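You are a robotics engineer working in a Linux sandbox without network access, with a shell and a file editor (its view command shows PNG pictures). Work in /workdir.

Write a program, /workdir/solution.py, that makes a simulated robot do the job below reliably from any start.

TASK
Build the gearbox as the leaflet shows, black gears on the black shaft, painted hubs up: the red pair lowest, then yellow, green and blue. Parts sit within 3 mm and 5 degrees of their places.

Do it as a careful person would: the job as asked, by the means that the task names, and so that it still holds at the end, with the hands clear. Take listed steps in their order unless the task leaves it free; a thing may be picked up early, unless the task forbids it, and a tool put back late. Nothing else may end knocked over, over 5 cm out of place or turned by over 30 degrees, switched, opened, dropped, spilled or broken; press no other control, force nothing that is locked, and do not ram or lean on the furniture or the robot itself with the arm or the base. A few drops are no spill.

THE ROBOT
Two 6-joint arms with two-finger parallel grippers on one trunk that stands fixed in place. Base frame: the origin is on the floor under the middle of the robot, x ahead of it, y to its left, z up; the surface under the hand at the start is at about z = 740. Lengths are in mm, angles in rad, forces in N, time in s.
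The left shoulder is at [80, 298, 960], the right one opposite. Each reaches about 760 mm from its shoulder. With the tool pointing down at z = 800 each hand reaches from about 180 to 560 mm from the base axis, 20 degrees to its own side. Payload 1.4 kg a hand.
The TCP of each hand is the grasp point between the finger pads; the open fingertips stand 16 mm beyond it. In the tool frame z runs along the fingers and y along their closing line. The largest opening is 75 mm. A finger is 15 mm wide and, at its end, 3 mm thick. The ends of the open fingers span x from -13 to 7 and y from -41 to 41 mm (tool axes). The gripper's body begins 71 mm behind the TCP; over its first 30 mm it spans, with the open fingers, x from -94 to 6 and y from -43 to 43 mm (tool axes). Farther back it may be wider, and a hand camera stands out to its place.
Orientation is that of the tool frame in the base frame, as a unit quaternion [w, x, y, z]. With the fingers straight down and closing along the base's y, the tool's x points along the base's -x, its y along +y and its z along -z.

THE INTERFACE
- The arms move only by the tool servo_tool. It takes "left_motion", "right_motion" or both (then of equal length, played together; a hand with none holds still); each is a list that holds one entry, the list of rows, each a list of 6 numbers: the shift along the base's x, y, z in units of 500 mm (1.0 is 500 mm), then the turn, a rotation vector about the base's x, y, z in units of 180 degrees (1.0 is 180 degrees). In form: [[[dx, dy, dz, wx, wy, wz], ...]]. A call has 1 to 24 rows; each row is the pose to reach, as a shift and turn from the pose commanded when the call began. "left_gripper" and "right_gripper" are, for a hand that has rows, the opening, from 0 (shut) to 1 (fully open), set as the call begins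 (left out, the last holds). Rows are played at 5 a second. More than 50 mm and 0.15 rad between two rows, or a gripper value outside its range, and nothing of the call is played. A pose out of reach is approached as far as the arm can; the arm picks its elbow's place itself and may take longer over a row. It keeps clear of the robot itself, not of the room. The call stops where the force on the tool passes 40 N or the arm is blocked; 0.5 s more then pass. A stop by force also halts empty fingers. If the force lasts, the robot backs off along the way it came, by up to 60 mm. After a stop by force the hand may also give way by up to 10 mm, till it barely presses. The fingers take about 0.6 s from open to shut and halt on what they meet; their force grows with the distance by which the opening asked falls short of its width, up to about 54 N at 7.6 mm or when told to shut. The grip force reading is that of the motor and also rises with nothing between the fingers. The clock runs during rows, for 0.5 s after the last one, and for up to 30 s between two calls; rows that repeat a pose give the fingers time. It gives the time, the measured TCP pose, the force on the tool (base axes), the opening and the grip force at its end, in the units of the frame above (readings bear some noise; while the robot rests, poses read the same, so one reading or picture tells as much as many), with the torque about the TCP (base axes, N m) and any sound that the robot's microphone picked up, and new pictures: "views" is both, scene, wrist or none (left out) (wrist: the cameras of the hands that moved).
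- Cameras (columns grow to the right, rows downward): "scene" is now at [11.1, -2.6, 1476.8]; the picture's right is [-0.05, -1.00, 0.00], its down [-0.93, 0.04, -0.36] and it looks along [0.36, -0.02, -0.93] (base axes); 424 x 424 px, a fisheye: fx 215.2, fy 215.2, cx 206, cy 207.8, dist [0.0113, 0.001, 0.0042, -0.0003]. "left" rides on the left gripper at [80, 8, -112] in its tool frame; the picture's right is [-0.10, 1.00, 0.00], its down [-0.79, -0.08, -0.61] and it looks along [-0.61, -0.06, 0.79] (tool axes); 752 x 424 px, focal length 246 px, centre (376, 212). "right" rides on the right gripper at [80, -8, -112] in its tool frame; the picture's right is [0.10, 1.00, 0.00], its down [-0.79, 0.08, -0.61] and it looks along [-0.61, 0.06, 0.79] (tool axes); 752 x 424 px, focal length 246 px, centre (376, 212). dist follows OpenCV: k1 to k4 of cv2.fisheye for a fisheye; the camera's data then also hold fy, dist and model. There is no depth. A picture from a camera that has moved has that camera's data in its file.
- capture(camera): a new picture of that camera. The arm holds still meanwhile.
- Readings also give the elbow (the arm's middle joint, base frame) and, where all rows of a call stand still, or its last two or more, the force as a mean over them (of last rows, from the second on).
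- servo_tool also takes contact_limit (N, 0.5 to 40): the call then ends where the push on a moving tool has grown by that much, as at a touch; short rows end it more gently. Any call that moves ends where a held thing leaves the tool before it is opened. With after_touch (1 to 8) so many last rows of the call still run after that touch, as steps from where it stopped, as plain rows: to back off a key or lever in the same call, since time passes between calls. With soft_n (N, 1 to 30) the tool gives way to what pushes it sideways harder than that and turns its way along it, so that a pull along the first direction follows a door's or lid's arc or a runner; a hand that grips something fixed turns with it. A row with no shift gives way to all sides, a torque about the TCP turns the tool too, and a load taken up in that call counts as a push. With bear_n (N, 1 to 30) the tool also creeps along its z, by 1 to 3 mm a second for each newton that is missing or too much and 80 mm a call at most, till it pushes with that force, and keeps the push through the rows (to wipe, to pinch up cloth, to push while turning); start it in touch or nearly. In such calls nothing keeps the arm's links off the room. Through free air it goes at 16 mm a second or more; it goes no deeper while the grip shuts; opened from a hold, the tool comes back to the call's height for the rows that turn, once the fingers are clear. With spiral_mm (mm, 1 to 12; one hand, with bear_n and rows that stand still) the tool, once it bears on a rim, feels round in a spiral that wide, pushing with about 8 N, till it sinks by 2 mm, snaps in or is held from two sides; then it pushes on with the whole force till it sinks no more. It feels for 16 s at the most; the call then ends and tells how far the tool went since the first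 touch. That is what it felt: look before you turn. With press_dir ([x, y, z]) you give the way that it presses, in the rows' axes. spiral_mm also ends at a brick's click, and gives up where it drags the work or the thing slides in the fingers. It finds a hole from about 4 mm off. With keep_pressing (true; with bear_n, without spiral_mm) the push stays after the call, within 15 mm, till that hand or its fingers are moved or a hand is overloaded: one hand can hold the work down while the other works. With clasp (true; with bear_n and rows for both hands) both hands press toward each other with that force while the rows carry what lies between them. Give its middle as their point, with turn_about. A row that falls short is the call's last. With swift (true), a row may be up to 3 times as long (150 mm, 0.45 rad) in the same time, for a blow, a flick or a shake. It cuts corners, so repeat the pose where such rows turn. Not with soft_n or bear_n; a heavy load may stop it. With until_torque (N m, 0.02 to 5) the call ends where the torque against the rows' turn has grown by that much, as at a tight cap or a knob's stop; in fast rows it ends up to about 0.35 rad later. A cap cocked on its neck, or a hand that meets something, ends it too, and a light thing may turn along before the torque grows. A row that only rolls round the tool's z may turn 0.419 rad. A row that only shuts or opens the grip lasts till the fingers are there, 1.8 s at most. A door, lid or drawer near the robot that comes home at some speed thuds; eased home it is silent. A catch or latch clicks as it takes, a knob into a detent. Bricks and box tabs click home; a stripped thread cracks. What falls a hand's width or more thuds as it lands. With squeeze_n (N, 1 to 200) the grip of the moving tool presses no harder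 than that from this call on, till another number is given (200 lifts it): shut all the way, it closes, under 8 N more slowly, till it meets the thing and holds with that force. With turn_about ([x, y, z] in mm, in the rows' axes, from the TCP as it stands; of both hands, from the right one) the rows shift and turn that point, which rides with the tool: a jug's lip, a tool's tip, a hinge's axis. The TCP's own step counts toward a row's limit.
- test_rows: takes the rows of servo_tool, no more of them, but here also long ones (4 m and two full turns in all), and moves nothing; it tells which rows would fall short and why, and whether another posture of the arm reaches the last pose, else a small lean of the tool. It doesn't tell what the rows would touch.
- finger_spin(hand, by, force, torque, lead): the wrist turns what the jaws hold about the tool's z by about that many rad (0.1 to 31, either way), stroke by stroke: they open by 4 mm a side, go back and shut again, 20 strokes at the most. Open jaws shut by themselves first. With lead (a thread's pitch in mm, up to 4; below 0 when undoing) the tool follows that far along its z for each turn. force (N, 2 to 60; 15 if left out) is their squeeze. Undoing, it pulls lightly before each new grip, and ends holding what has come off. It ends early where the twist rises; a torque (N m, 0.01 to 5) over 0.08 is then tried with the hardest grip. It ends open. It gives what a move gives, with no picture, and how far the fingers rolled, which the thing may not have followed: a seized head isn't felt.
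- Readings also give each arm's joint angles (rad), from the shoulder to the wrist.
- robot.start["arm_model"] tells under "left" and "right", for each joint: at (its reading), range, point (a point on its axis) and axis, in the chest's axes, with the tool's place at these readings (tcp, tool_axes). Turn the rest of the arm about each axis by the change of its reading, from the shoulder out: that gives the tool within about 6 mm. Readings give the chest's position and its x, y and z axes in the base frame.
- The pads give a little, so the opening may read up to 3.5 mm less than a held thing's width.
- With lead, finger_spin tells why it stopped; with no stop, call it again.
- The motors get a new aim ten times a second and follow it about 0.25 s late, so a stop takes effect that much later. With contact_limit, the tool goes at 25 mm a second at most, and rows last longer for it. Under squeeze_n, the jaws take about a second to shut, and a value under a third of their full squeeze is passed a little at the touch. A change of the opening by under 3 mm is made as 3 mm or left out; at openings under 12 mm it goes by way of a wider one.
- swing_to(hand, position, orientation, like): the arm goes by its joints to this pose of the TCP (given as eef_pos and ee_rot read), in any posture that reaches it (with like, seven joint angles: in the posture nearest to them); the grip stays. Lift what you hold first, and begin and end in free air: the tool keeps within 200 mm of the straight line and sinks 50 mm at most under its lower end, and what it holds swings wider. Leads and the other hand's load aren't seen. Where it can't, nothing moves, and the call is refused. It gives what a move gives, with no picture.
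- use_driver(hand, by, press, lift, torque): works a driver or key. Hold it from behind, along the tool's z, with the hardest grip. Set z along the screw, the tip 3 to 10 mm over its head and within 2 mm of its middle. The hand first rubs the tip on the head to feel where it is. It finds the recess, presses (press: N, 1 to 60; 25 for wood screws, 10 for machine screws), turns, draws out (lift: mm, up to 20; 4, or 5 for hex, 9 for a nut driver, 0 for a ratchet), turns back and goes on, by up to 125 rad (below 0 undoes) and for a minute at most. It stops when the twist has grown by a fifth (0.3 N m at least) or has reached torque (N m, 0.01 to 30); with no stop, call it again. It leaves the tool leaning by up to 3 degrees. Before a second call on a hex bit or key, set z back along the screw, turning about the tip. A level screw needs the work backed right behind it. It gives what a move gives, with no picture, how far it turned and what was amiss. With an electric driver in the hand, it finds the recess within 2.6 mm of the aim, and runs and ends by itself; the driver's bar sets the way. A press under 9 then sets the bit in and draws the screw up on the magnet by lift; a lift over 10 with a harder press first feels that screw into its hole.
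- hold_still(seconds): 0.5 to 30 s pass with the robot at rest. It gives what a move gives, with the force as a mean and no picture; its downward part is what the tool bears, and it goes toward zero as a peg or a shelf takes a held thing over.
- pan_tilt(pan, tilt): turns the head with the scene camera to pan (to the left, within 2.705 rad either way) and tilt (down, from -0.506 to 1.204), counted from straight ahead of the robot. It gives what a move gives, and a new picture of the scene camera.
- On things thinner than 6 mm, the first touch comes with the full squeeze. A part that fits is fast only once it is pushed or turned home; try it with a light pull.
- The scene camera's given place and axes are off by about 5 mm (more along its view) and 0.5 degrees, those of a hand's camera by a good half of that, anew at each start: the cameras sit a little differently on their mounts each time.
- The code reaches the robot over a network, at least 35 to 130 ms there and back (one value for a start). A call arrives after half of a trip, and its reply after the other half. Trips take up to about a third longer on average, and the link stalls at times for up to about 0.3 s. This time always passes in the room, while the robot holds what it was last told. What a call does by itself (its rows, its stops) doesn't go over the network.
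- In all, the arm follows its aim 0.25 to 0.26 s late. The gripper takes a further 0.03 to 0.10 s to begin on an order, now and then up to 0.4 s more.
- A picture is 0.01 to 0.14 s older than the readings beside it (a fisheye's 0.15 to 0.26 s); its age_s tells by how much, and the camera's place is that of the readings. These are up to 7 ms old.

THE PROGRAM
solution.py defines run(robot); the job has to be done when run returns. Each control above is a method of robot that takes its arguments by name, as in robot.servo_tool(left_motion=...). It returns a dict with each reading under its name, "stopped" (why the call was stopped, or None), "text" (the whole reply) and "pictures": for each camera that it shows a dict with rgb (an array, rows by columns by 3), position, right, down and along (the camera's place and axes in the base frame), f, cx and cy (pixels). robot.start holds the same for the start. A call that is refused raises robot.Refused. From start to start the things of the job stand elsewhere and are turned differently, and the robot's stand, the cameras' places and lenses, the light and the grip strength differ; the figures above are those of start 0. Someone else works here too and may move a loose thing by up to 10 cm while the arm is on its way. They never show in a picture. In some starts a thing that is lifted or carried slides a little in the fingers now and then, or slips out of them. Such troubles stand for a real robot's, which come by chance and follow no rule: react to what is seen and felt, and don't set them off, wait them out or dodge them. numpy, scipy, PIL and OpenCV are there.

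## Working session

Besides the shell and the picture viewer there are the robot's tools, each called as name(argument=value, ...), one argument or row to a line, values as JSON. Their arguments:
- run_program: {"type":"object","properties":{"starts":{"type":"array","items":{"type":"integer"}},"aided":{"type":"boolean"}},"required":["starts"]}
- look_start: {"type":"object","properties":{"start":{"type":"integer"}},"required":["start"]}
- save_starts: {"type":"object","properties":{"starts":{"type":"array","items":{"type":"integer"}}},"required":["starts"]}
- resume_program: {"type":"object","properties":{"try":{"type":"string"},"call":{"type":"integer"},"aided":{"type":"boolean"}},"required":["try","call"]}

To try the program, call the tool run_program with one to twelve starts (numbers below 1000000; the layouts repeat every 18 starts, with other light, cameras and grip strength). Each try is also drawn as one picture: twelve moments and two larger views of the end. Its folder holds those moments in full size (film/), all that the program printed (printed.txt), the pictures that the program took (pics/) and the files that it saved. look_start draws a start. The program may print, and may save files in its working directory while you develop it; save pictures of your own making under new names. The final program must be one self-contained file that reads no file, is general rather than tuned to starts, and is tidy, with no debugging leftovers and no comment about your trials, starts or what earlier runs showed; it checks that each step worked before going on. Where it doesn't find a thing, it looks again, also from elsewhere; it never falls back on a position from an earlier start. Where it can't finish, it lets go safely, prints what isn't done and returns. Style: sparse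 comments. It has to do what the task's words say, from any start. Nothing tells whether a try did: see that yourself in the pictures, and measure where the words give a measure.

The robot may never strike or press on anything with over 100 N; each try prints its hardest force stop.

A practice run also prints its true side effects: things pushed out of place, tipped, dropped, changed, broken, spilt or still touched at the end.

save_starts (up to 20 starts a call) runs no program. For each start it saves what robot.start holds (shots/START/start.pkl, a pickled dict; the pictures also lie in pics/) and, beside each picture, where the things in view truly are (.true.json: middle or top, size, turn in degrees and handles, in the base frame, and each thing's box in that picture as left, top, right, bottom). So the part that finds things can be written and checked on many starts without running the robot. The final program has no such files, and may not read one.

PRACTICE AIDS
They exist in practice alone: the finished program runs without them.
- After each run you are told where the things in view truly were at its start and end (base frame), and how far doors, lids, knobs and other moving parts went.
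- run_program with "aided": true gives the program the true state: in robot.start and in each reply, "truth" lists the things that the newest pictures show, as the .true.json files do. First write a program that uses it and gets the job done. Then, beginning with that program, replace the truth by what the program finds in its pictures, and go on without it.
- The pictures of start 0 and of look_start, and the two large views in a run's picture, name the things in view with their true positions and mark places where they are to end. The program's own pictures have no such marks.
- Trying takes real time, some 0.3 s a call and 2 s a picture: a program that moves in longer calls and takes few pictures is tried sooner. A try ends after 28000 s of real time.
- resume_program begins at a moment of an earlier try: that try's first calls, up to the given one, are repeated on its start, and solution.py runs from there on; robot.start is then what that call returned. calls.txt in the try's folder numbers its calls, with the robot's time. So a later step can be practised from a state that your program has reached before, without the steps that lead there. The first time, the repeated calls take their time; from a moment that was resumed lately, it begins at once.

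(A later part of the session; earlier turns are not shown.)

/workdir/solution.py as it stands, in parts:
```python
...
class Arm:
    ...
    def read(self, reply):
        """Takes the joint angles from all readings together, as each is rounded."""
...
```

```bash
cd /workdir; python3 tmp/build.py; cp solution.py tmp/final_v5.py; rm -rf tmp/dev_v5; cp -r dev tmp/dev_v5; wc -l solution.py; diff tmp/final_v4.py solution.py | grep '^>' | cut -c1-150 | head -90; python3 -c "import ast;ast.parse(open('solution.py').read())"; python3 -c "
print([(s,s%18) for s in (200001,210020,220039,230058,240077,250096,260115,270134,280153,290172,300191,310210)])"
```

```text
unused local __init__ free
unused local __init__ free
unused local explain free
unused local explain free
1851 lines; longest 150
1851 solution.py
> ZONE = (-225.0, 290.0, 630.0)
> def stuff_share(stuff, x, views):
>     """The share of these points at which the views show this stuff."""
>     return np.mean([view.sample(np.float32(evidence(view)[..., STUFFS.index(stuff)]), view.project(x)) > 0 for view in views])
> 
> 
>             table = np.array([[x, y, TABLE] for x in np.linspace(-222, 440, 30) for y in np.linspace(-640, 640, 50)])
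>         x = np.r_[x, np.reshape(hint, (-1, 2)) @ np.eye(5)[:2]]
>         self.held, self.holder, self.in_hand, self.empty_width = None, None, np.eye(4), 3
>         behind, along = np.moveaxis((x[..., :2] - self.leaflet[:2, 3]) @ self.leaflet[:2, :2], -1, 0)
>         ok = (x[..., 0] > ZONE[0]) & (x[..., 0] < ZONE[1]) & (np.abs(x[..., 1]) < ZONE[2]) & ((behind < 0) | (np.abs(along) > 216))
>         # Fingers that lose a disc may shut on the shaft that it was going onto.
>         self.empty_width = 17 if move.width >= 25 and not part.kind.tall else 3
>         arm.line(shifted(end, UP * 6) @ inverse(self.in_hand), step=5, contact_limit=20)
>         stopped = self.lower(first, step=2)
>         if entered and step.kind is PLATE and self.off_line(entry) > 1.2:
>             # Leaning shafts lead the plate past the dowels; it draws them upright first.
>             arm.settle(first @ tool, self.in_hand[:3, 3], 1.2, UP * 2)
>     def lower(self, place, **options):
>         """Moves the held part to a place on the way to which it may meet something; tells whether it did."""
>         stopped = self.holder.line(place @ inverse(self.in_hand), free=False, **options)
>         if not self.holding():
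>             raise Failed(f'the {self.held.kind.name} slipped out')
>         return stopped
> 
>             stopped = self.lower(shifted(end, -UP * beyond), step=4, contact_limit=14)
>                 return self.release(step)
>                 raise Failed(f'the {step.kind.name} has shifted in the fingers')
>         raise Failed(f'the {step.kind.name} did not go in')
> 
>     def release(self, step):
>         self.held.at, self.held.fitted, step.part = step.at, True, self.held
>         self.check(step, [self.look(self.holder)])
>         sure, lift = best
>         # The empty places of these two have edges much like their own.
>         if part.kind is DOWEL:
>             sure *= min(hole_brightness(step.at[:3, 3] + UP * step.depth, views) / 0.48, 1) ** 2
>         if part.kind is WASHER:
>             sure *= min(0.5 + 2.5 * stuff_share('brass', circle(part.centre + UP * (lift + 1), 10.3, ANY)[:, 0], views), 1)
>         return sure, lift
>         return self.held is not None and self.holder.width > self.empty_width
>     def recover(self, step):
>         """After a failed move: sets down a part that is still held, or finds one that has fallen, perhaps into its own place."""
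>         self.holder.grip(None, 3)
>         elif self.off_line(step.at) < 15:
>             self.release(step)
>         else:
>         if self.held:
>             return self.recover(step)
>     def attempt(self, action, *arguments):
>         """Tells whether the action ran through."""
>             action(*arguments)
>             for _ in range(24):
>                     self.attempt(self.advance, step)
>             if not any(self.attempt(self.park, arm) for _ in range(3)):
[(200001, 3), (210020, 14), (220039, 7), (230058, 0), (240077, 11), (250096, 4), (260115, 15), (270134, 8), (280153, 1), (290172, 12), (300191, 5), (310210, 16)]
```

run_program(
  starts=[200001,210020,220039,230058,240077,250096,260115,270134,280153,290172,300191,310210],
)

```text
start 200001: the program ran to its end; ended at 993 s after 441 calls; force stops 0; side effects: none; picture: runs/053_start200001/film.png
truly, at the start (base frame, mm): ball bearing middle [515.0, 299.0, 759.0], turned -179.0 degrees; main shaft middle [624.0, 210.0, 804.0], turned -90.0 degrees; thrust washer middle [624.0, 285.0, 763.0], turned -90.0 degrees; dowel pin middle [529.0, 250.0, 765.0], turned -44.0 degrees; ball bearing middle [505.0, -291.0, 759.0], turned 168.0 degrees; output shaft middle [624.0, -90.0, 801.0], turned -90.0 degrees; thrust washer middle [624.0, -165.0, 763.0], turned -90.0 degrees; smallest black gear middle [306.0, 303.0, 746.0], turned 93.0 degrees; largest silver gear middle [391.0, -40.0, 760.0], turned 51.0 degrees; small black gear middle [582.0, 229.0, 760.0], turned 73.0 degrees; large silver gear middle [517.0, -144.0, 760.0], turned 173.0 degrees; large black gear middle [347.0, 125.0, 760.0], turned -72.0 degrees; small silver gear middle [326.0, -148.0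, 755.0], turned 171.0 degrees; largest black gear middle [406.0, 140.0, 760.0], turned 91.0 degrees; smallest silver gear middle [628.0, -229.0, 760.0], turned 2.0 degrees; shift drum middle [391.0, -228.0, 799.0], turned -23.0 degrees
truly, at the end (base frame, mm): main shaft middle [519.0, 81.0, 818.0], turned -110.0 degrees; dowel pin middle [519.0, 134.0, 846.0], turned -55.0 degrees; output shaft middle [519.0, 39.0, 815.0], turned -69.0 degrees; dowel pin middle [519.0, -14.0, 846.0], turned 34.0 degrees; large silver gear middle [519.0, 38.0, 808.0], turned -124.0 degrees; large black gear middle [519.0, 81.0, 821.0], turned -94.0 degrees; small silver gear middle [520.0, 38.0, 821.0], turned -150.0 degrees; largest black gear middle [519.0, 81.0, 834.0], turned 76.0 degrees; smallest silver gear middle [519.0, 38.0, 834.0], turned -17.0 degrees; shift drum middle [569.0, 60.0, 814.0], turned 1.0 degrees; end plate middle [541.0, 60.0, 851.0], turned -90.0 degrees
Setback: stopped in row 7 (left hand): the held thing left the tool
Setback: the silver gear with the blue hub has moved
The gearbox is built.

start 210020: the program ran to its end; ended at 828 s after 373 calls; force stops 0; side effects: none; picture: runs/053_start210020/film.png
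truly, at the start (base frame, mm): ball bearing middle [516.0, 281.0, 759.0], turned -9.0 degrees; main shaft middle [624.0, 160.0, 804.0], turned -90.0 degrees; dowel pin middle [441.0, 174.0, 765.0], turned -54.0 degrees; ball bearing middle [352.0, -103.0, 759.0], turned -33.0 degrees; output shaft middle [624.0, -140.0, 801.0], turned -90.0 degrees; dowel pin middle [386.0, -174.0, 765.0], turned -145.0 degrees; smallest black gear middle [394.0, 277.0, 760.0], turned 120.0 degrees; largest silver gear middle [324.0, -197.0, 756.0], turned 127.0 degrees; small black gear middle [346.0, 216.0, 760.0], turned 104.0 degrees; large silver gear middle [351.0, -22.0, 760.0], turned 171.0 degrees; large black gear middle [543.0, 207.0, 760.0], turned -165.0 degrees; small silver gear middle [479.0, -340.0, 760.0], turned -155.0 degrees; largest black gear middle [340.0, 129.0, 760.0], turned 66.0 degrees; smallest silver gear middle [436.0, -265.0, 760.0], turned -37.0 degrees; shift drum middle [574.0, -329.0, 799.0], turned 134.0 degrees; end plate middle [459.0, 361.0, 770.0], turned 0.0 degrees
truly, at the end (base frame, mm): main shaft middle [519.0, 31.0, 818.0], turned -110.0 degrees; dowel pin middle [519.0, 84.0, 847.0], turned -55.0 degrees; output shaft middle [519.0, -11.0, 815.0], turned -71.0 degrees; dowel pin middle [519.0, -64.0, 846.0], turned -129.0 degrees; largest silver gear middle [519.0, -11.0, 795.0], turned -167.0 degrees; large silver gear middle [519.0, -11.0, 808.0], turned -162.0 degrees; large black gear middle [519.0, 31.0, 821.0], turned 158.0 degrees; small silver gear middle [519.0, -11.0, 821.0], turned -100.0 degrees; largest black gear middle [520.0, 31.0, 834.0], turned 57.0 degrees; smallest silver gear middle [519.0, -11.0, 834.0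], turned 12.0 degrees; shift drum middle [569.0, 10.0, 814.0], turned -174.0 degrees; end plate middle [541.0, 10.0, 851.0], turned -90.0 degrees
Setback: the silver gear with the yellow hub has moved
The gearbox is built.

start 220039: the program ran to its end; ended at 805 s after 359 calls; force stops 0; side effects: none; picture: runs/053_start220039/film.png
truly, at the start (base frame, mm): ball bearing middle [451.0, 159.0, 759.0], turned -22.0 degrees; main shaft middle [624.0, 110.0, 804.0], turned -90.0 degrees; thrust washer middle [624.0, 185.0, 763.0], turned -90.0 degrees; dowel pin middle [360.0, 244.0, 765.0], turned 156.0 degrees; ball bearing middle [463.0, -261.0, 759.0], turned -93.0 degrees; output shaft middle [624.0, -190.0, 801.0], turned -90.0 degrees; dowel pin middle [425.0, -95.0, 765.0], turned -162.0 degrees; smallest black gear middle [585.0, 312.0, 760.0], turned -62.0 degrees; largest silver gear middle [447.0, -339.0, 760.0], turned -81.0 degrees; small black gear middle [576.0, 117.0, 760.0], turned 64.0 degrees; large silver gear middle [346.0, -280.0, 760.0], turned 69.0 degrees; large black gear middle [569.0, 221.0, 760.0], turned 52.0 degrees; small silver gear middle [556.0, -389.0, 760.0], turned -113.0 degrees; largest black gear middle [386.0, 46.0, 760.0], turned 61.0 degrees; smallest silver gear middle [424.0, -185.0, 760.0], turned 119.0 degrees; shift drum middle [576.0, -197.0, 799.0], turned -151.0 degrees
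truly, at the end (base frame, mm): ball bearing middle [519.0, -19.0, 783.0], turned -44.0 degrees; main shaft middle [519.0, -19.0, 818.0], turned -110.0 degrees; dowel pin middle [519.0, 34.0, 846.0], turned 144.0 degrees; output shaft middle [519.0, -61.0, 815.0], turned -71.0 degrees; dowel pin middle [519.0, -114.0, 846.0], turned -171.0 degrees; smallest black gear middle [519.0, -19.0, 795.0], turned -121.0 degrees; largest silver gear middle [519.0, -62.0, 795.0], turned -10.0 degrees; small black gear middle [519.0, -19.0, 808.0], turned 25.0 degrees; large silver gear middle [519.0, -61.0, 808.0], turned 130.0 degrees; large black gear middle [519.0, -19.0, 821.0], turned 14.0 degrees; small silver gear middle [519.0, -61.0, 821.0], turned -42.0 degrees; largest black gear middle [519.0, -19.0, 834.0], turned 60.0 degrees; smallest silver gear middle [519.0, -61.0, 834.0], turned 154.0 degrees; shift drum middle [569.0, -40.0, 814.0], turned -111.0 degrees; end plate middle [541.0, -40.0, 851.0], turned -90.0 degrees
Setback: the ball bearing has moved
The gearbox is built.

start 230058: the program ran to its end; ended at 844 s after 373 calls; force stops 0; side effects: none; picture: runs/053_start230058/film.png
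truly, at the start (base frame, mm): ball bearing middle [348.0, 295.0, 759.0], turned 147.0 degrees; main shaft middle [624.0, 210.0, 804.0], turned -90.0 degrees; thrust washer middle [624.0, 285.0, 763.0], turned -90.0 degrees; dowel pin middle [506.0, 290.0, 765.0], turned 117.0 degrees; ball bearing middle [348.0, -16.0, 759.0], turned -30.0 degrees; output shaft middle [624.0, -90.0, 801.0], turned -90.0 degrees; thrust washer middle [624.0, -165.0, 763.0], turned -90.0 degrees; smallest black gear middle [457.0, 327.0, 760.0], turned -16.0 degrees; largest silver gear middle [457.0, -227.0, 760.0], turned 23.0 degrees; small black gear middle [589.0, 381.0, 760.0], turned 66.0 degrees; large silver gear middle [570.0, -304.0, 760.0], turned 147.0 degrees; large black gear middle [353.0, 234.0, 760.0], turned -56.0 degrees; small silver gear middle [554.0, -109.0, 760.0], turned -110.0 degrees; largest black gear middle [377.0, 127.0, 760.0], turned -127.0 degrees; smallest silver gear middle [400.0, -94.0, 760.0], turned -107.0 degrees; shift drum middle [380.0, -203.0, 799.0], turned -87.0 degrees
truly, at the end (base frame, mm): main shaft middle [519.0, 81.0, 818.0], turned -109.0 degrees; dowel pin middle [519.0, 134.0, 846.0], turned 103.0 degrees; output shaft middle [519.0, 39.0, 815.0], turned -80.0 degrees; dowel pin middle [519.0, -14.0, 846.0], turned -110.0 degrees; largest silver gear middle [519.0, 39.0, 795.0], turned 30.0 degrees; small black gear middle [520.0, 81.0, 808.0], turned -5.0 degrees; large silver gear middle [519.0, 39.0, 808.0], turned -143.0 degrees; large black gear middle [520.0, 81.0, 821.0], turned -109.0 degrees; small silver gear middle [519.0, 39.0, 821.0], turned -78.0 degrees; largest black gear middle [520.0, 81.0, 834.0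], turned -151.0 degrees; smallest silver gear middle [519.0, 39.0, 834.0], turned -108.0 degrees; shift drum middle [569.0, 60.0, 814.0], turned -35.0 degrees; end plate middle [540.0, 60.0, 851.0], turned -90.0 degrees
The gearbox is built.

start 240077: the program ran to its end; ended at 1044 s after 481 calls; force stops 0; side effects: none; picture: runs/053_start240077/film.png
truly, at the start (base frame, mm): ball bearing middle [551.0, 193.0, 759.0], turned -102.0 degrees; main shaft middle [624.0, 110.0, 804.0], turned -90.0 degrees; ball bearing middle [334.0, -241.0, 756.0], turned 60.0 degrees; output shaft middle [624.0, -190.0, 801.0], turned -90.0 degrees; dowel pin middle [582.0, -435.0, 765.0], turned 156.0 degrees; smallest black gear middle [371.0, 173.0, 760.0], turned -164.0 degrees; largest silver gear middle [332.0, -326.0, 758.0], turned -127.0 degrees; small black gear middle [470.0, 241.0, 760.0], turned -93.0 degrees; large silver gear middle [331.0, -146.0, 757.0], turned -27.0 degrees; large black gear middle [605.0, 361.0, 760.0], turned 100.0 degrees; small silver gear middle [637.0, -429.0, 760.0], turned -171.0 degrees; largest black gear middle [459.0, 183.0, 760.0], turned -120.0 degrees; smallest silver gear middle [473.0, -384.0, 760.0], turned 83.0 degrees; shift drum middle [541.0, -392.0, 799.0], turned 25.0 degrees; end plate middle [459.0, 311.0, 770.0], turned 0.0 degrees; gearbox board middle [504.0, -40.0, 758.0], turned -90.0 degrees
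truly, at the end (base frame, mm): ball bearing middle [519.0, -19.0, 783.0], turned -142.0 degrees; main shaft middle [519.0, -19.0, 818.0], turned -110.0 degrees; thrust washer middle [520.0, -19.0, 842.0], turned -120.0 degrees; output shaft middle [519.0, -61.0, 815.0], turned -71.0 degrees; dowel pin middle [519.0, -114.0, 846.0], turned -172.0 degrees; smallest black gear middle [520.0, -19.0, 795.0], turned 139.0 degrees; largest silver gear middle [519.0, -60.0, 795.0], turned -70.0 degrees; small black gear middle [520.0, -19.0, 808.0], turned 164.0 degrees; large silver gear middle [519.0, -60.0, 808.0], turned 20.0 degrees; large black gear middle [520.0, -19.0, 821.0], turned 45.0 degrees; small silver gear middle [519.0, -61.0, 821.0], turned -127.0 degrees; largest black gear middle [520.0, -19.0, 834.0], turned -146.0 degrees; smallest silver gear middle [519.0, -61.0, 834.0], turned 144.0 degrees; shift drum middle [569.0, -40.0, 815.0], turned 84.0 degrees; end plate middle [541.0, -40.0, 851.0], turned -90.0 degrees
Setback: stopped in row 5 (left hand): the held thing left the tool
Setback: the end plate has shifted in the fingers
The gearbox is built.

start 250096: the program ran to its end; ended at 994 s after 470 calls; force stops 0; side effects: none; picture: runs/053_start250096/film.png
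truly, at the start (base frame, mm): ball bearing middle [520.0, 231.0, 759.0], turned -176.0 degrees; main shaft middle [674.0, 160.0, 804.0], turned -90.0 degrees; dowel pin middle [407.0, 211.0, 765.0], turned -169.0 degrees; ball bearing middle [382.0, -4.0, 755.0], turned -179.0 degrees; output shaft middle [674.0, -140.0, 801.0], turned -90.0 degrees; dowel pin middle [454.0, 19.0, 765.0], turned 35.0 degrees; smallest black gear middle [437.0, 278.0, 760.0], turned 83.0 degrees; largest silver gear middle [524.0, -339.0, 760.0], turned -43.0 degrees; small black gear middle [709.0, 372.0, 760.0], turned 76.0 degrees; large silver gear middle [384.0, -242.0, 759.0], turned -26.0 degrees; large black gear middle [544.0, 167.0, 760.0], turned 47.0 degrees; small silver gear middle [624.0, -296.0, 760.0], turned 59.0 degrees; largest black gear middle [410.0, 96.0, 760.0], turned -117.0 degrees; smallest silver gear middle [734.0, -351.0, 754.0], turned 105.0 degrees; shift drum middle [460.0, -188.0, 799.0], turned 44.0 degrees; end plate middle [509.0, 361.0, 770.0], turned 0.0 degrees
truly, at the end (base frame, mm): main shaft middle [569.0, 31.0, 818.0], turned -100.0 degrees; dowel pin middle [570.0, 84.0, 846.0], turned -171.0 degrees; output shaft middle [569.0, -11.0, 815.0], turned -79.0 degrees; dowel pin middle [569.0, -64.0, 846.0], turned 22.0 degrees; largest silver gear middle [569.0, -11.0, 795.0], turned 25.0 degrees; large silver gear middle [569.0, -11.0, 808.0], turned 48.0 degrees; large black gear middle [569.0, 31.0, 821.0], turned -10.0 degrees; small silver gear middle [569.0, -10.0, 821.0], turned 107.0 degrees; largest black gear middle [569.0, 31.0, 834.0], turned -112.0 degrees; smallest silver gear middle [569.0, -10.0, 834.0], turned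 154.0 degrees; shift drum middle [619.0, 10.0, 814.0], turned 70.0 degrees; end plate middle [590.0, 10.0, 851.0], turned -90.0 degrees
Setback: the black shaft has slid in the fingers
Setback: stopped in row 6 (left hand): the held thing left the tool
The gearbox is built.

start 260115: the program ran to its end; ended at 964 s after 422 calls; force stops 0; side effects: none; picture: runs/053_start260115/film.png
truly, at the start (base frame, mm): ball bearing middle [560.0, 248.0, 759.0], turned -56.0 degrees; main shaft middle [624.0, 160.0, 804.0], turned -90.0 degrees; thrust washer middle [624.0, 235.0, 763.0], turned -90.0 degrees; dowel pin middle [434.0, 100.0, 765.0], turned 78.0 degrees; ball bearing middle [362.0, -13.0, 759.0], turned 121.0 degrees; output shaft middle [624.0, -140.0, 801.0], turned -90.0 degrees; thrust washer middle [624.0, -215.0, 763.0], turned -90.0 degrees; dowel pin middle [392.0, 31.0, 765.0], turned 103.0 degrees; smallest black gear middle [356.0, 280.0, 760.0], turned 133.0 degrees; largest silver gear middle [425.0, -325.0, 760.0], turned 137.0 degrees; small black gear middle [331.0, 184.0, 755.0], turned 93.0 degrees; large silver gear middle [549.0, -155.0, 760.0], turned -90.0 degrees; large black gear middle [374.0, 101.0, 760.0], turned 51.0 degrees; small silver gear middle [458.0, -199.0, 760.0], turned -164.0 degrees; largest black gear middle [433.0, 198.0, 760.0], turned 1.0 degrees; smallest silver gear middle [346.0, -256.0, 760.0], turned -169.0 degrees
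truly, at the end (base frame, mm): main shaft middle [519.0, 31.0, 818.0], turned -110.0 degrees; dowel pin middle [520.0, 84.0, 846.0], turned 80.0 degrees; output shaft middle [519.0, -11.0, 815.0], turned -60.0 degrees; dowel pin middle [520.0, -64.0, 846.0], turned 89.0 degrees; largest silver gear middle [519.0, -11.0, 795.0], turned -150.0 degrees; small silver gear middle [519.0, -10.0, 821.0], turned -129.0 degrees; largest black gear middle [519.0, 32.0, 834.0], turned -19.0 degrees; smallest silver gear middle [519.0, -10.0, 834.0], turned -127.0 degrees; shift drum middle [570.0, 11.0, 814.0], turned -140.0 degrees; end plate middle [541.0, 10.0, 851.0], turned -90.0 degrees
Setback: the silver shaft has slid in the fingers
The gearbox is built.

start 270134: the program ran to its end; ended at 813 s after 359 calls; force stops 0; side effects: none; picture: runs/053_start270134/film.png
truly, at the start (base frame, mm): ball bearing middle [340.0, 139.0, 759.0], turned -176.0 degrees; main shaft middle [624.0, 210.0, 804.0], turned -90.0 degrees; thrust washer middle [624.0, 285.0, 763.0], turned -90.0 degrees; dowel pin middle [491.0, 344.0, 765.0], turned 63.0 degrees; ball bearing middle [410.0, -119.0, 759.0], turned 154.0 degrees; output shaft middle [624.0, -90.0, 801.0], turned -90.0 degrees; thrust washer middle [624.0, -165.0, 763.0], turned -90.0 degrees; dowel pin middle [479.0, -94.0, 765.0], turned -132.0 degrees; smallest black gear middle [420.0, 164.0, 760.0], turned -55.0 degrees; largest silver gear middle [443.0, -267.0, 760.0], turned -28.0 degrees; small black gear middle [500.0, 213.0, 760.0], turned 93.0 degrees; large silver gear middle [543.0, -152.0, 760.0], turned 123.0 degrees; large black gear middle [652.0, 418.0, 760.0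], turned 66.0 degrees; small silver gear middle [352.0, -197.0, 760.0], turned -92.0 degrees; largest black gear middle [476.0, 276.0, 760.0], turned 17.0 degrees; smallest silver gear middle [374.0, -15.0, 760.0], turned -19.0 degrees
truly, at the end (base frame, mm): ball bearing middle [519.0, 81.0, 783.0], turned 88.0 degrees; main shaft middle [519.0, 81.0, 818.0], turned -110.0 degrees; dowel pin middle [519.0, 134.0, 846.0], turned 43.0 degrees; output shaft middle [519.0, 39.0, 815.0], turned -80.0 degrees; dowel pin middle [520.0, -14.0, 846.0], turned -130.0 degrees; smallest black gear middle [519.0, 81.0, 795.0], turned -112.0 degrees; largest silver gear middle [519.0, 39.0, 795.0], turned 36.0 degrees; small black gear middle [519.0, 81.0, 808.0], turned 45.0 degrees; large silver gear middle [519.0, 39.0, 808.0], turned 180.0 degrees; large black gear middle [519.0, 81.0, 821.0], turned 3.0 degrees; small silver gear middle [519.0, 39.0, 821.0], turned -63.0 degrees; largest black gear middle [520.0, 81.0, 834.0], turned -32.0 degrees; smallest silver gear middle [519.0, 39.0, 834.0], turned -19.0 degrees; shift drum middle [569.0, 60.0, 814.0], turned -170.0 degrees; end plate middle [541.0, 60.0, 851.0], turned -90.0 degrees
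The gearbox is built.

start 280153: the program ran to its end; ended at 1001 s after 435 calls; force stops 0; side effects: none; picture: runs/053_start280153/film.png
truly, at the start (base frame, mm): ball bearing middle [384.0, -34.0, 759.0], turned -76.0 degrees; main shaft middle [624.0, 60.0, 804.0], turned -90.0 degrees; dowel pin middle [484.0, 145.0, 765.0], turned -2.0 degrees; ball bearing middle [375.0, -168.0, 759.0], turned 155.0 degrees; output shaft middle [624.0, -240.0, 801.0], turned -90.0 degrees; thrust washer middle [624.0, -315.0, 763.0], turned -90.0 degrees; dowel pin middle [325.0, -338.0, 751.0], turned -61.0 degrees; smallest black gear middle [431.0, 342.0, 752.0], turned 178.0 degrees; largest silver gear middle [506.0, -414.0, 760.0], turned 102.0 degrees; small black gear middle [448.0, 50.0, 760.0], turned 76.0 degrees; large silver gear middle [345.0, -395.0, 760.0], turned 36.0 degrees; large black gear middle [586.0, 281.0, 760.0], turned -38.0 degrees; small silver gear middle [681.0, -432.0, 756.0], turned -70.0 degrees; largest black gear middle [354.0, 47.0, 760.0], turned -36.0 degrees; smallest silver gear middle [327.0, -243.0, 755.0], turned 15.0 degrees; shift drum middle [585.0, -503.0, 799.0], turned 4.0 degrees
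truly, at the end (base frame, mm): ball bearing middle [519.0, -69.0, 783.0], turned 157.0 degrees; main shaft middle [519.0, -69.0, 818.0], turned -110.0 degrees; thrust washer middle [519.0, -69.0, 842.0], turned -120.0 degrees; output shaft middle [519.0, -111.0, 815.0], turned -80.0 degrees; thrust washer middle [519.0, -111.0, 842.0], turned -70.0 degrees; dowel pin middle [519.0, -164.0, 846.0], turned -36.0 degrees; smallest black gear middle [519.0, -69.0, 795.0], turned 35.0 degrees; largest silver gear middle [519.0, -111.0, 795.0], turned 162.0 degrees; small black gear middle [519.0, -69.0, 808.0], turned 98.0 degrees; large silver gear middle [519.0, -111.0, 808.0], turned 122.0 degrees; large black gear middle [519.0, -69.0, 821.0], turned -86.0 degrees; small silver gear middle [519.0, -111.0, 821.0], turned 7.0 degrees; largest black gear middle [519.0, -69.0, 834.0], turned -50.0 degrees; smallest silver gear middle [519.0, -111.0, 834.0], turned 62.0 degrees; shift drum middle [569.0, -90.0, 814.0], turned 35.0 degrees; end plate middle [540.0, -90.0, 851.0], turned -90.0 degrees
Setback: the silver gear with the red hub has moved
The gearbox is built.

start 290172: the program ran to its end; ended at 882 s after 398 calls; force stops 0; side effects: none; picture: runs/053_start290172/film.png
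truly, at the start (base frame, mm): ball bearing middle [358.0, 46.0, 759.0], turned 48.0 degrees; main shaft middle [624.0, 60.0, 804.0], turned -90.0 degrees; dowel pin middle [433.0, 170.0, 765.0], turned -71.0 degrees; ball bearing middle [519.0, -343.0, 759.0], turned -150.0 degrees; output shaft middle [624.0, -240.0, 801.0], turned -90.0 degrees; thrust washer middle [624.0, -315.0, 763.0], turned -90.0 degrees; dowel pin middle [643.0, -360.0, 765.0], turned -86.0 degrees; smallest black gear middle [639.0, 269.0, 760.0], turned 118.0 degrees; largest silver gear middle [328.0, -270.0, 757.0], turned 65.0 degrees; small black gear middle [424.0, 130.0, 760.0], turned 58.0 degrees; large silver gear middle [454.0, -439.0, 760.0], turned 23.0 degrees; large black gear middle [403.0, -21.0, 760.0], turned -125.0 degrees; small silver gear middle [334.0, -372.0, 758.0], turned -79.0 degrees; largest black gear middle [543.0, 94.0, 760.0], turned -124.0 degrees; smallest silver gear middle [350.0, -89.0, 760.0], turned -112.0 degrees; shift drum middle [539.0, -451.0, 799.0], turned 8.0 degrees
truly, at the end (base frame, mm): ball bearing middle [519.0, -69.0, 783.0], turned -78.0 degrees; main shaft middle [519.0, -69.0, 818.0], turned -110.0 degrees; thrust washer middle [519.0, -70.0, 842.0], turned -111.0 degrees; output shaft middle [519.0, -111.0, 815.0], turned -70.0 degrees; thrust washer middle [518.0, -111.0, 842.0], turned -70.0 degrees; dowel pin middle [519.0, -164.0, 846.0], turned -72.0 degrees; smallest black gear middle [519.0, -69.0, 795.0], turned 127.0 degrees; largest silver gear middle [519.0, -111.0, 795.0], turned 138.0 degrees; small black gear middle [519.0, -69.0, 808.0], turned 100.0 degrees; large silver gear middle [519.0, -111.0, 808.0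], turned 114.0 degrees; large black gear middle [519.0, -69.0, 821.0], turned -115.0 degrees; small silver gear middle [518.0, -111.0, 821.0], turned -17.0 degrees; largest black gear middle [519.0, -69.0, 834.0], turned -147.0 degrees; smallest silver gear middle [519.0, -111.0, 834.0], turned -95.0 degrees; shift drum middle [569.0, -90.0, 814.0], turned 36.0 degrees; end plate middle [540.0, -90.0, 851.0], turned -90.0 degrees
Setback: the black gear with the red hub has moved
The gearbox is built.

start 300191: the program ran to its end; ended at 973 s after 439 calls; force stops 0; side effects: none; picture: runs/053_start300191/film.png
truly, at the start (base frame, mm): ball bearing middle [463.0, 134.0, 759.0], turned 35.0 degrees; main shaft middle [624.0, 110.0, 804.0], turned -90.0 degrees; dowel pin middle [390.0, 232.0, 765.0], turned -126.0 degrees; ball bearing middle [516.0, -388.0, 759.0], turned 55.0 degrees; output shaft middle [624.0, -190.0, 801.0], turned -90.0 degrees; dowel pin middle [641.0, -55.0, 765.0], turned 174.0 degrees; largest silver gear middle [342.0, -196.0, 760.0], turned 18.0 degrees; small black gear middle [331.0, 22.0, 755.0], turned -35.0 degrees; large silver gear middle [370.0, -357.0, 760.0], turned -147.0 degrees; large black gear middle [534.0, 128.0, 760.0], turned -102.0 degrees; small silver gear middle [644.0, -422.0, 760.0], turned -93.0 degrees; largest black gear middle [343.0, 100.0, 760.0], turned -42.0 degrees; smallest silver gear middle [334.0, -73.0, 758.0], turned 153.0 degrees; shift drum middle [526.0, -262.0, 799.0], turned -74.0 degrees; end plate middle [459.0, 311.0, 770.0], turned 0.0 degrees; gearbox board middle [504.0, -40.0, 758.0], turned -90.0 degrees
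truly, at the end (base frame, mm): ball bearing middle [519.0, -19.0, 783.0], turned 7.0 degrees; main shaft middle [519.0, -19.0, 818.0], turned -100.0 degrees; dowel pin middle [519.0, 34.0, 846.0], turned -149.0 degrees; output shaft middle [519.0, -61.0, 815.0], turned -68.0 degrees; dowel pin middle [519.0, -114.0, 846.0], turned 136.0 degrees; smallest black gear middle [520.0, -19.0, 795.0], turned 124.0 degrees; largest silver gear middle [519.0, -61.0, 795.0], turned 70.0 degrees; small black gear middle [519.0, -19.0, 808.0], turned -138.0 degrees; large silver gear middle [519.0, -62.0, 808.0], turned -73.0 degrees; large black gear middle [519.0, -19.0, 821.0], turned -130.0 degrees; small silver gear middle [519.0, -61.0, 821.0], turned -31.0 degrees; largest black gear middle [520.0, -19.0, 834.0], turned -52.0 degrees; smallest silver gear middle [519.0, -61.0, 834.0], turned 53.0 degrees; shift drum middle [569.0, -40.0, 814.0], turned -34.0 degrees; end plate middle [540.0, -40.0, 851.0], turned -90.0 degrees
Setback: the black gear with the red hub has moved
Setback: row 1 steps farther than a row can; nothing moved
Setback: stopped in row 5 (right hand): the held thing left the tool
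Setback: stopped in row 6 (left hand): the held thing left the tool
The gearbox is built.

start 310210: the program ran to its end; ended at 956 s after 432 calls; force stops 0; side effects: none; picture: runs/053_start310210/film.png
truly, at the start (base frame, mm): ball bearing middle [465.0, 181.0, 759.0], turned -166.0 degrees; main shaft middle [624.0, 110.0, 804.0], turned -90.0 degrees; dowel pin middle [581.0, 280.0, 765.0], turned 22.0 degrees; ball bearing middle [363.0, -138.0, 759.0], turned -150.0 degrees; output shaft middle [624.0, -190.0, 801.0], turned -90.0 degrees; dowel pin middle [543.0, -394.0, 765.0], turned 111.0 degrees; smallest black gear middle [653.0, 295.0, 760.0], turned -46.0 degrees; largest silver gear middle [528.0, -247.0, 760.0], turned 64.0 degrees; small black gear middle [538.0, 197.0, 760.0], turned -141.0 degrees; large silver gear middle [391.0, -51.0, 760.0], turned -24.0 degrees; large black gear middle [386.0, 129.0, 760.0], turned -28.0 degrees; small silver gear middle [565.0, -344.0, 760.0], turned 5.0 degrees; largest black gear middle [548.0, 135.0, 760.0], turned 41.0 degrees; smallest silver gear middle [420.0, -215.0, 760.0], turned -11.0 degrees; shift drum middle [675.0, -344.0, 785.0], turned 73.0 degrees; end plate middle [459.0, 311.0, 770.0], turned 0.0 degrees
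truly, at the end (base frame, mm): ball bearing middle [520.0, -19.0, 783.0], turned 5.0 degrees; main shaft middle [519.0, -19.0, 818.0], turned -113.0 degrees; dowel pin middle [519.0, 34.0, 846.0], turned -1.0 degrees; output shaft middle [520.0, -61.0, 815.0], turned -69.0 degrees; dowel pin middle [520.0, -114.0, 846.0], turned 143.0 degrees; smallest black gear middle [520.0, -19.0, 795.0], turned -108.0 degrees; largest silver gear middle [520.0, -61.0, 795.0], turned 132.0 degrees; small black gear middle [520.0, -19.0, 808.0], turned 174.0 degrees; large silver gear middle [520.0, -61.0, 808.0], turned 8.0 degrees; large black gear middle [520.0, -19.0, 821.0], turned -49.0 degrees; small silver gear middle [519.0, -61.0, 821.0], turned 73.0 degrees; largest black gear middle [520.0, -19.0, 834.0], turned 21.0 degrees; smallest silver gear middle [520.0, -61.0, 834.0], turned 29.0 degrees; shift drum middle [570.0, -40.0, 814.0], turned 119.0 degrees; end plate middle [541.0, -40.0, 851.0], turned -90.0 degrees
Setback: the ball bearing is not all the way down
The gearbox is built.
```

```bash
cd /workdir; cat tmp/ends.py tmp/hubs.py; python3 tmp/ends.py 053; cp tmp/a.png tmp/b.png; python3 tmp/hubs.py 053; grep -n -i "refus" -B6 -A6 runs/053_start300191/calls.txt | head -30; cat runs/053_start300191/printed.txt
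```

```text
import sys,glob,os,cv2,numpy as np
ims=[]
for r in sorted(glob.glob(f'/workdir/runs/{sys.argv[1]}_*')):
    F=sorted((f for f in glob.glob(r+'/pics/*.png') if 'scene' not in f),key=lambda f:int(os.path.basename(f).split('_')[0]))
    row=[]
    for f in (F[-2],F[-1]):
        im=cv2.imread(f)[::-1,::-1][124:424,226:526]; im=(255*(im/255)**.7).astype(np.uint8).copy()
        cv2.putText(im,r.split('start')[1],(4,16),0,.6,(0,255,255),2); row.append(im)
    ims.append(np.vstack(row))
while len(ims)%5: ims.append(ims[0]*0)
cv2.imwrite('/workdir/tmp/a.png',np.vstack([np.hstack(ims[i:i+5]) for i in range(0,len(ims),5)]))
# last picture of every visit to the housing, per run
import sys,glob,os,cv2,json,re,numpy as np
HY={0:60,1:-90,2:10,3:60,4:10,5:-40,6:60,7:-40,8:60,9:-40,10:-140,11:-40}
rows=[]
for r in sorted(glob.glob(f'/workdir/runs/{sys.argv[1]}_*')):
    F=sorted((f for f in glob.glob(r+'/pics/*.png') if 'scene' not in f),key=lambda f:int(os.path.basename(f).split('_')[0]))
    J=[json.load(open(f[:-3]+'json')) for f in F]
    tcp=np.array([np.array(j['position'])+137*np.array(j['along'])+2*np.array(j['down']) for j in J])
    c=tcp[-1]-[31,0,0]
    near=(np.abs(tcp[:,0]-c[0])<22)&(np.abs(tcp[:,1]-c[1])<40)&(tcp[:,2]<935)
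    K=[k for k in range(1,len(F)-1) if near[k] and near[k-1] and not near[k+1]]
    row=[]
    for k in K[4:14]:
        j=J[k]; p=np.array([tcp[k][0],tcp[k][1],800+3.5*len(row)])-j['position']
        u=p@j['right']/(p@j['along'])*j['f']+376; v=p@j['down']/(p@j['along'])*j['f']+212
        im=cv2.getRectSubPix(cv2.imread(F[k]),(130,130),(float(u),float(v)))[::-1,::-1]
        row.append((255*(im/255)**.7).astype(np.uint8).copy())
    while len(row)<10: row.append(np.zeros((130,130,3),np.uint8))
    row=np.hstack(row); cv2.putText(row,r.split('start')[1]+f' {len(K)}',(4,16),0,.6,(0,255,255),2); rows.append(row)
cv2.imwrite('/workdir/tmp/a.png',np.vstack(rows))
Setback: the black gear with the red hub has moved
Setback: row 1 steps farther than a row can; nothing moved
Setback: stopped in row 5 (right hand): the held thing left the tool
Setback: stopped in row 6 (left hand): the held thing left the tool
The gearbox is built.
```

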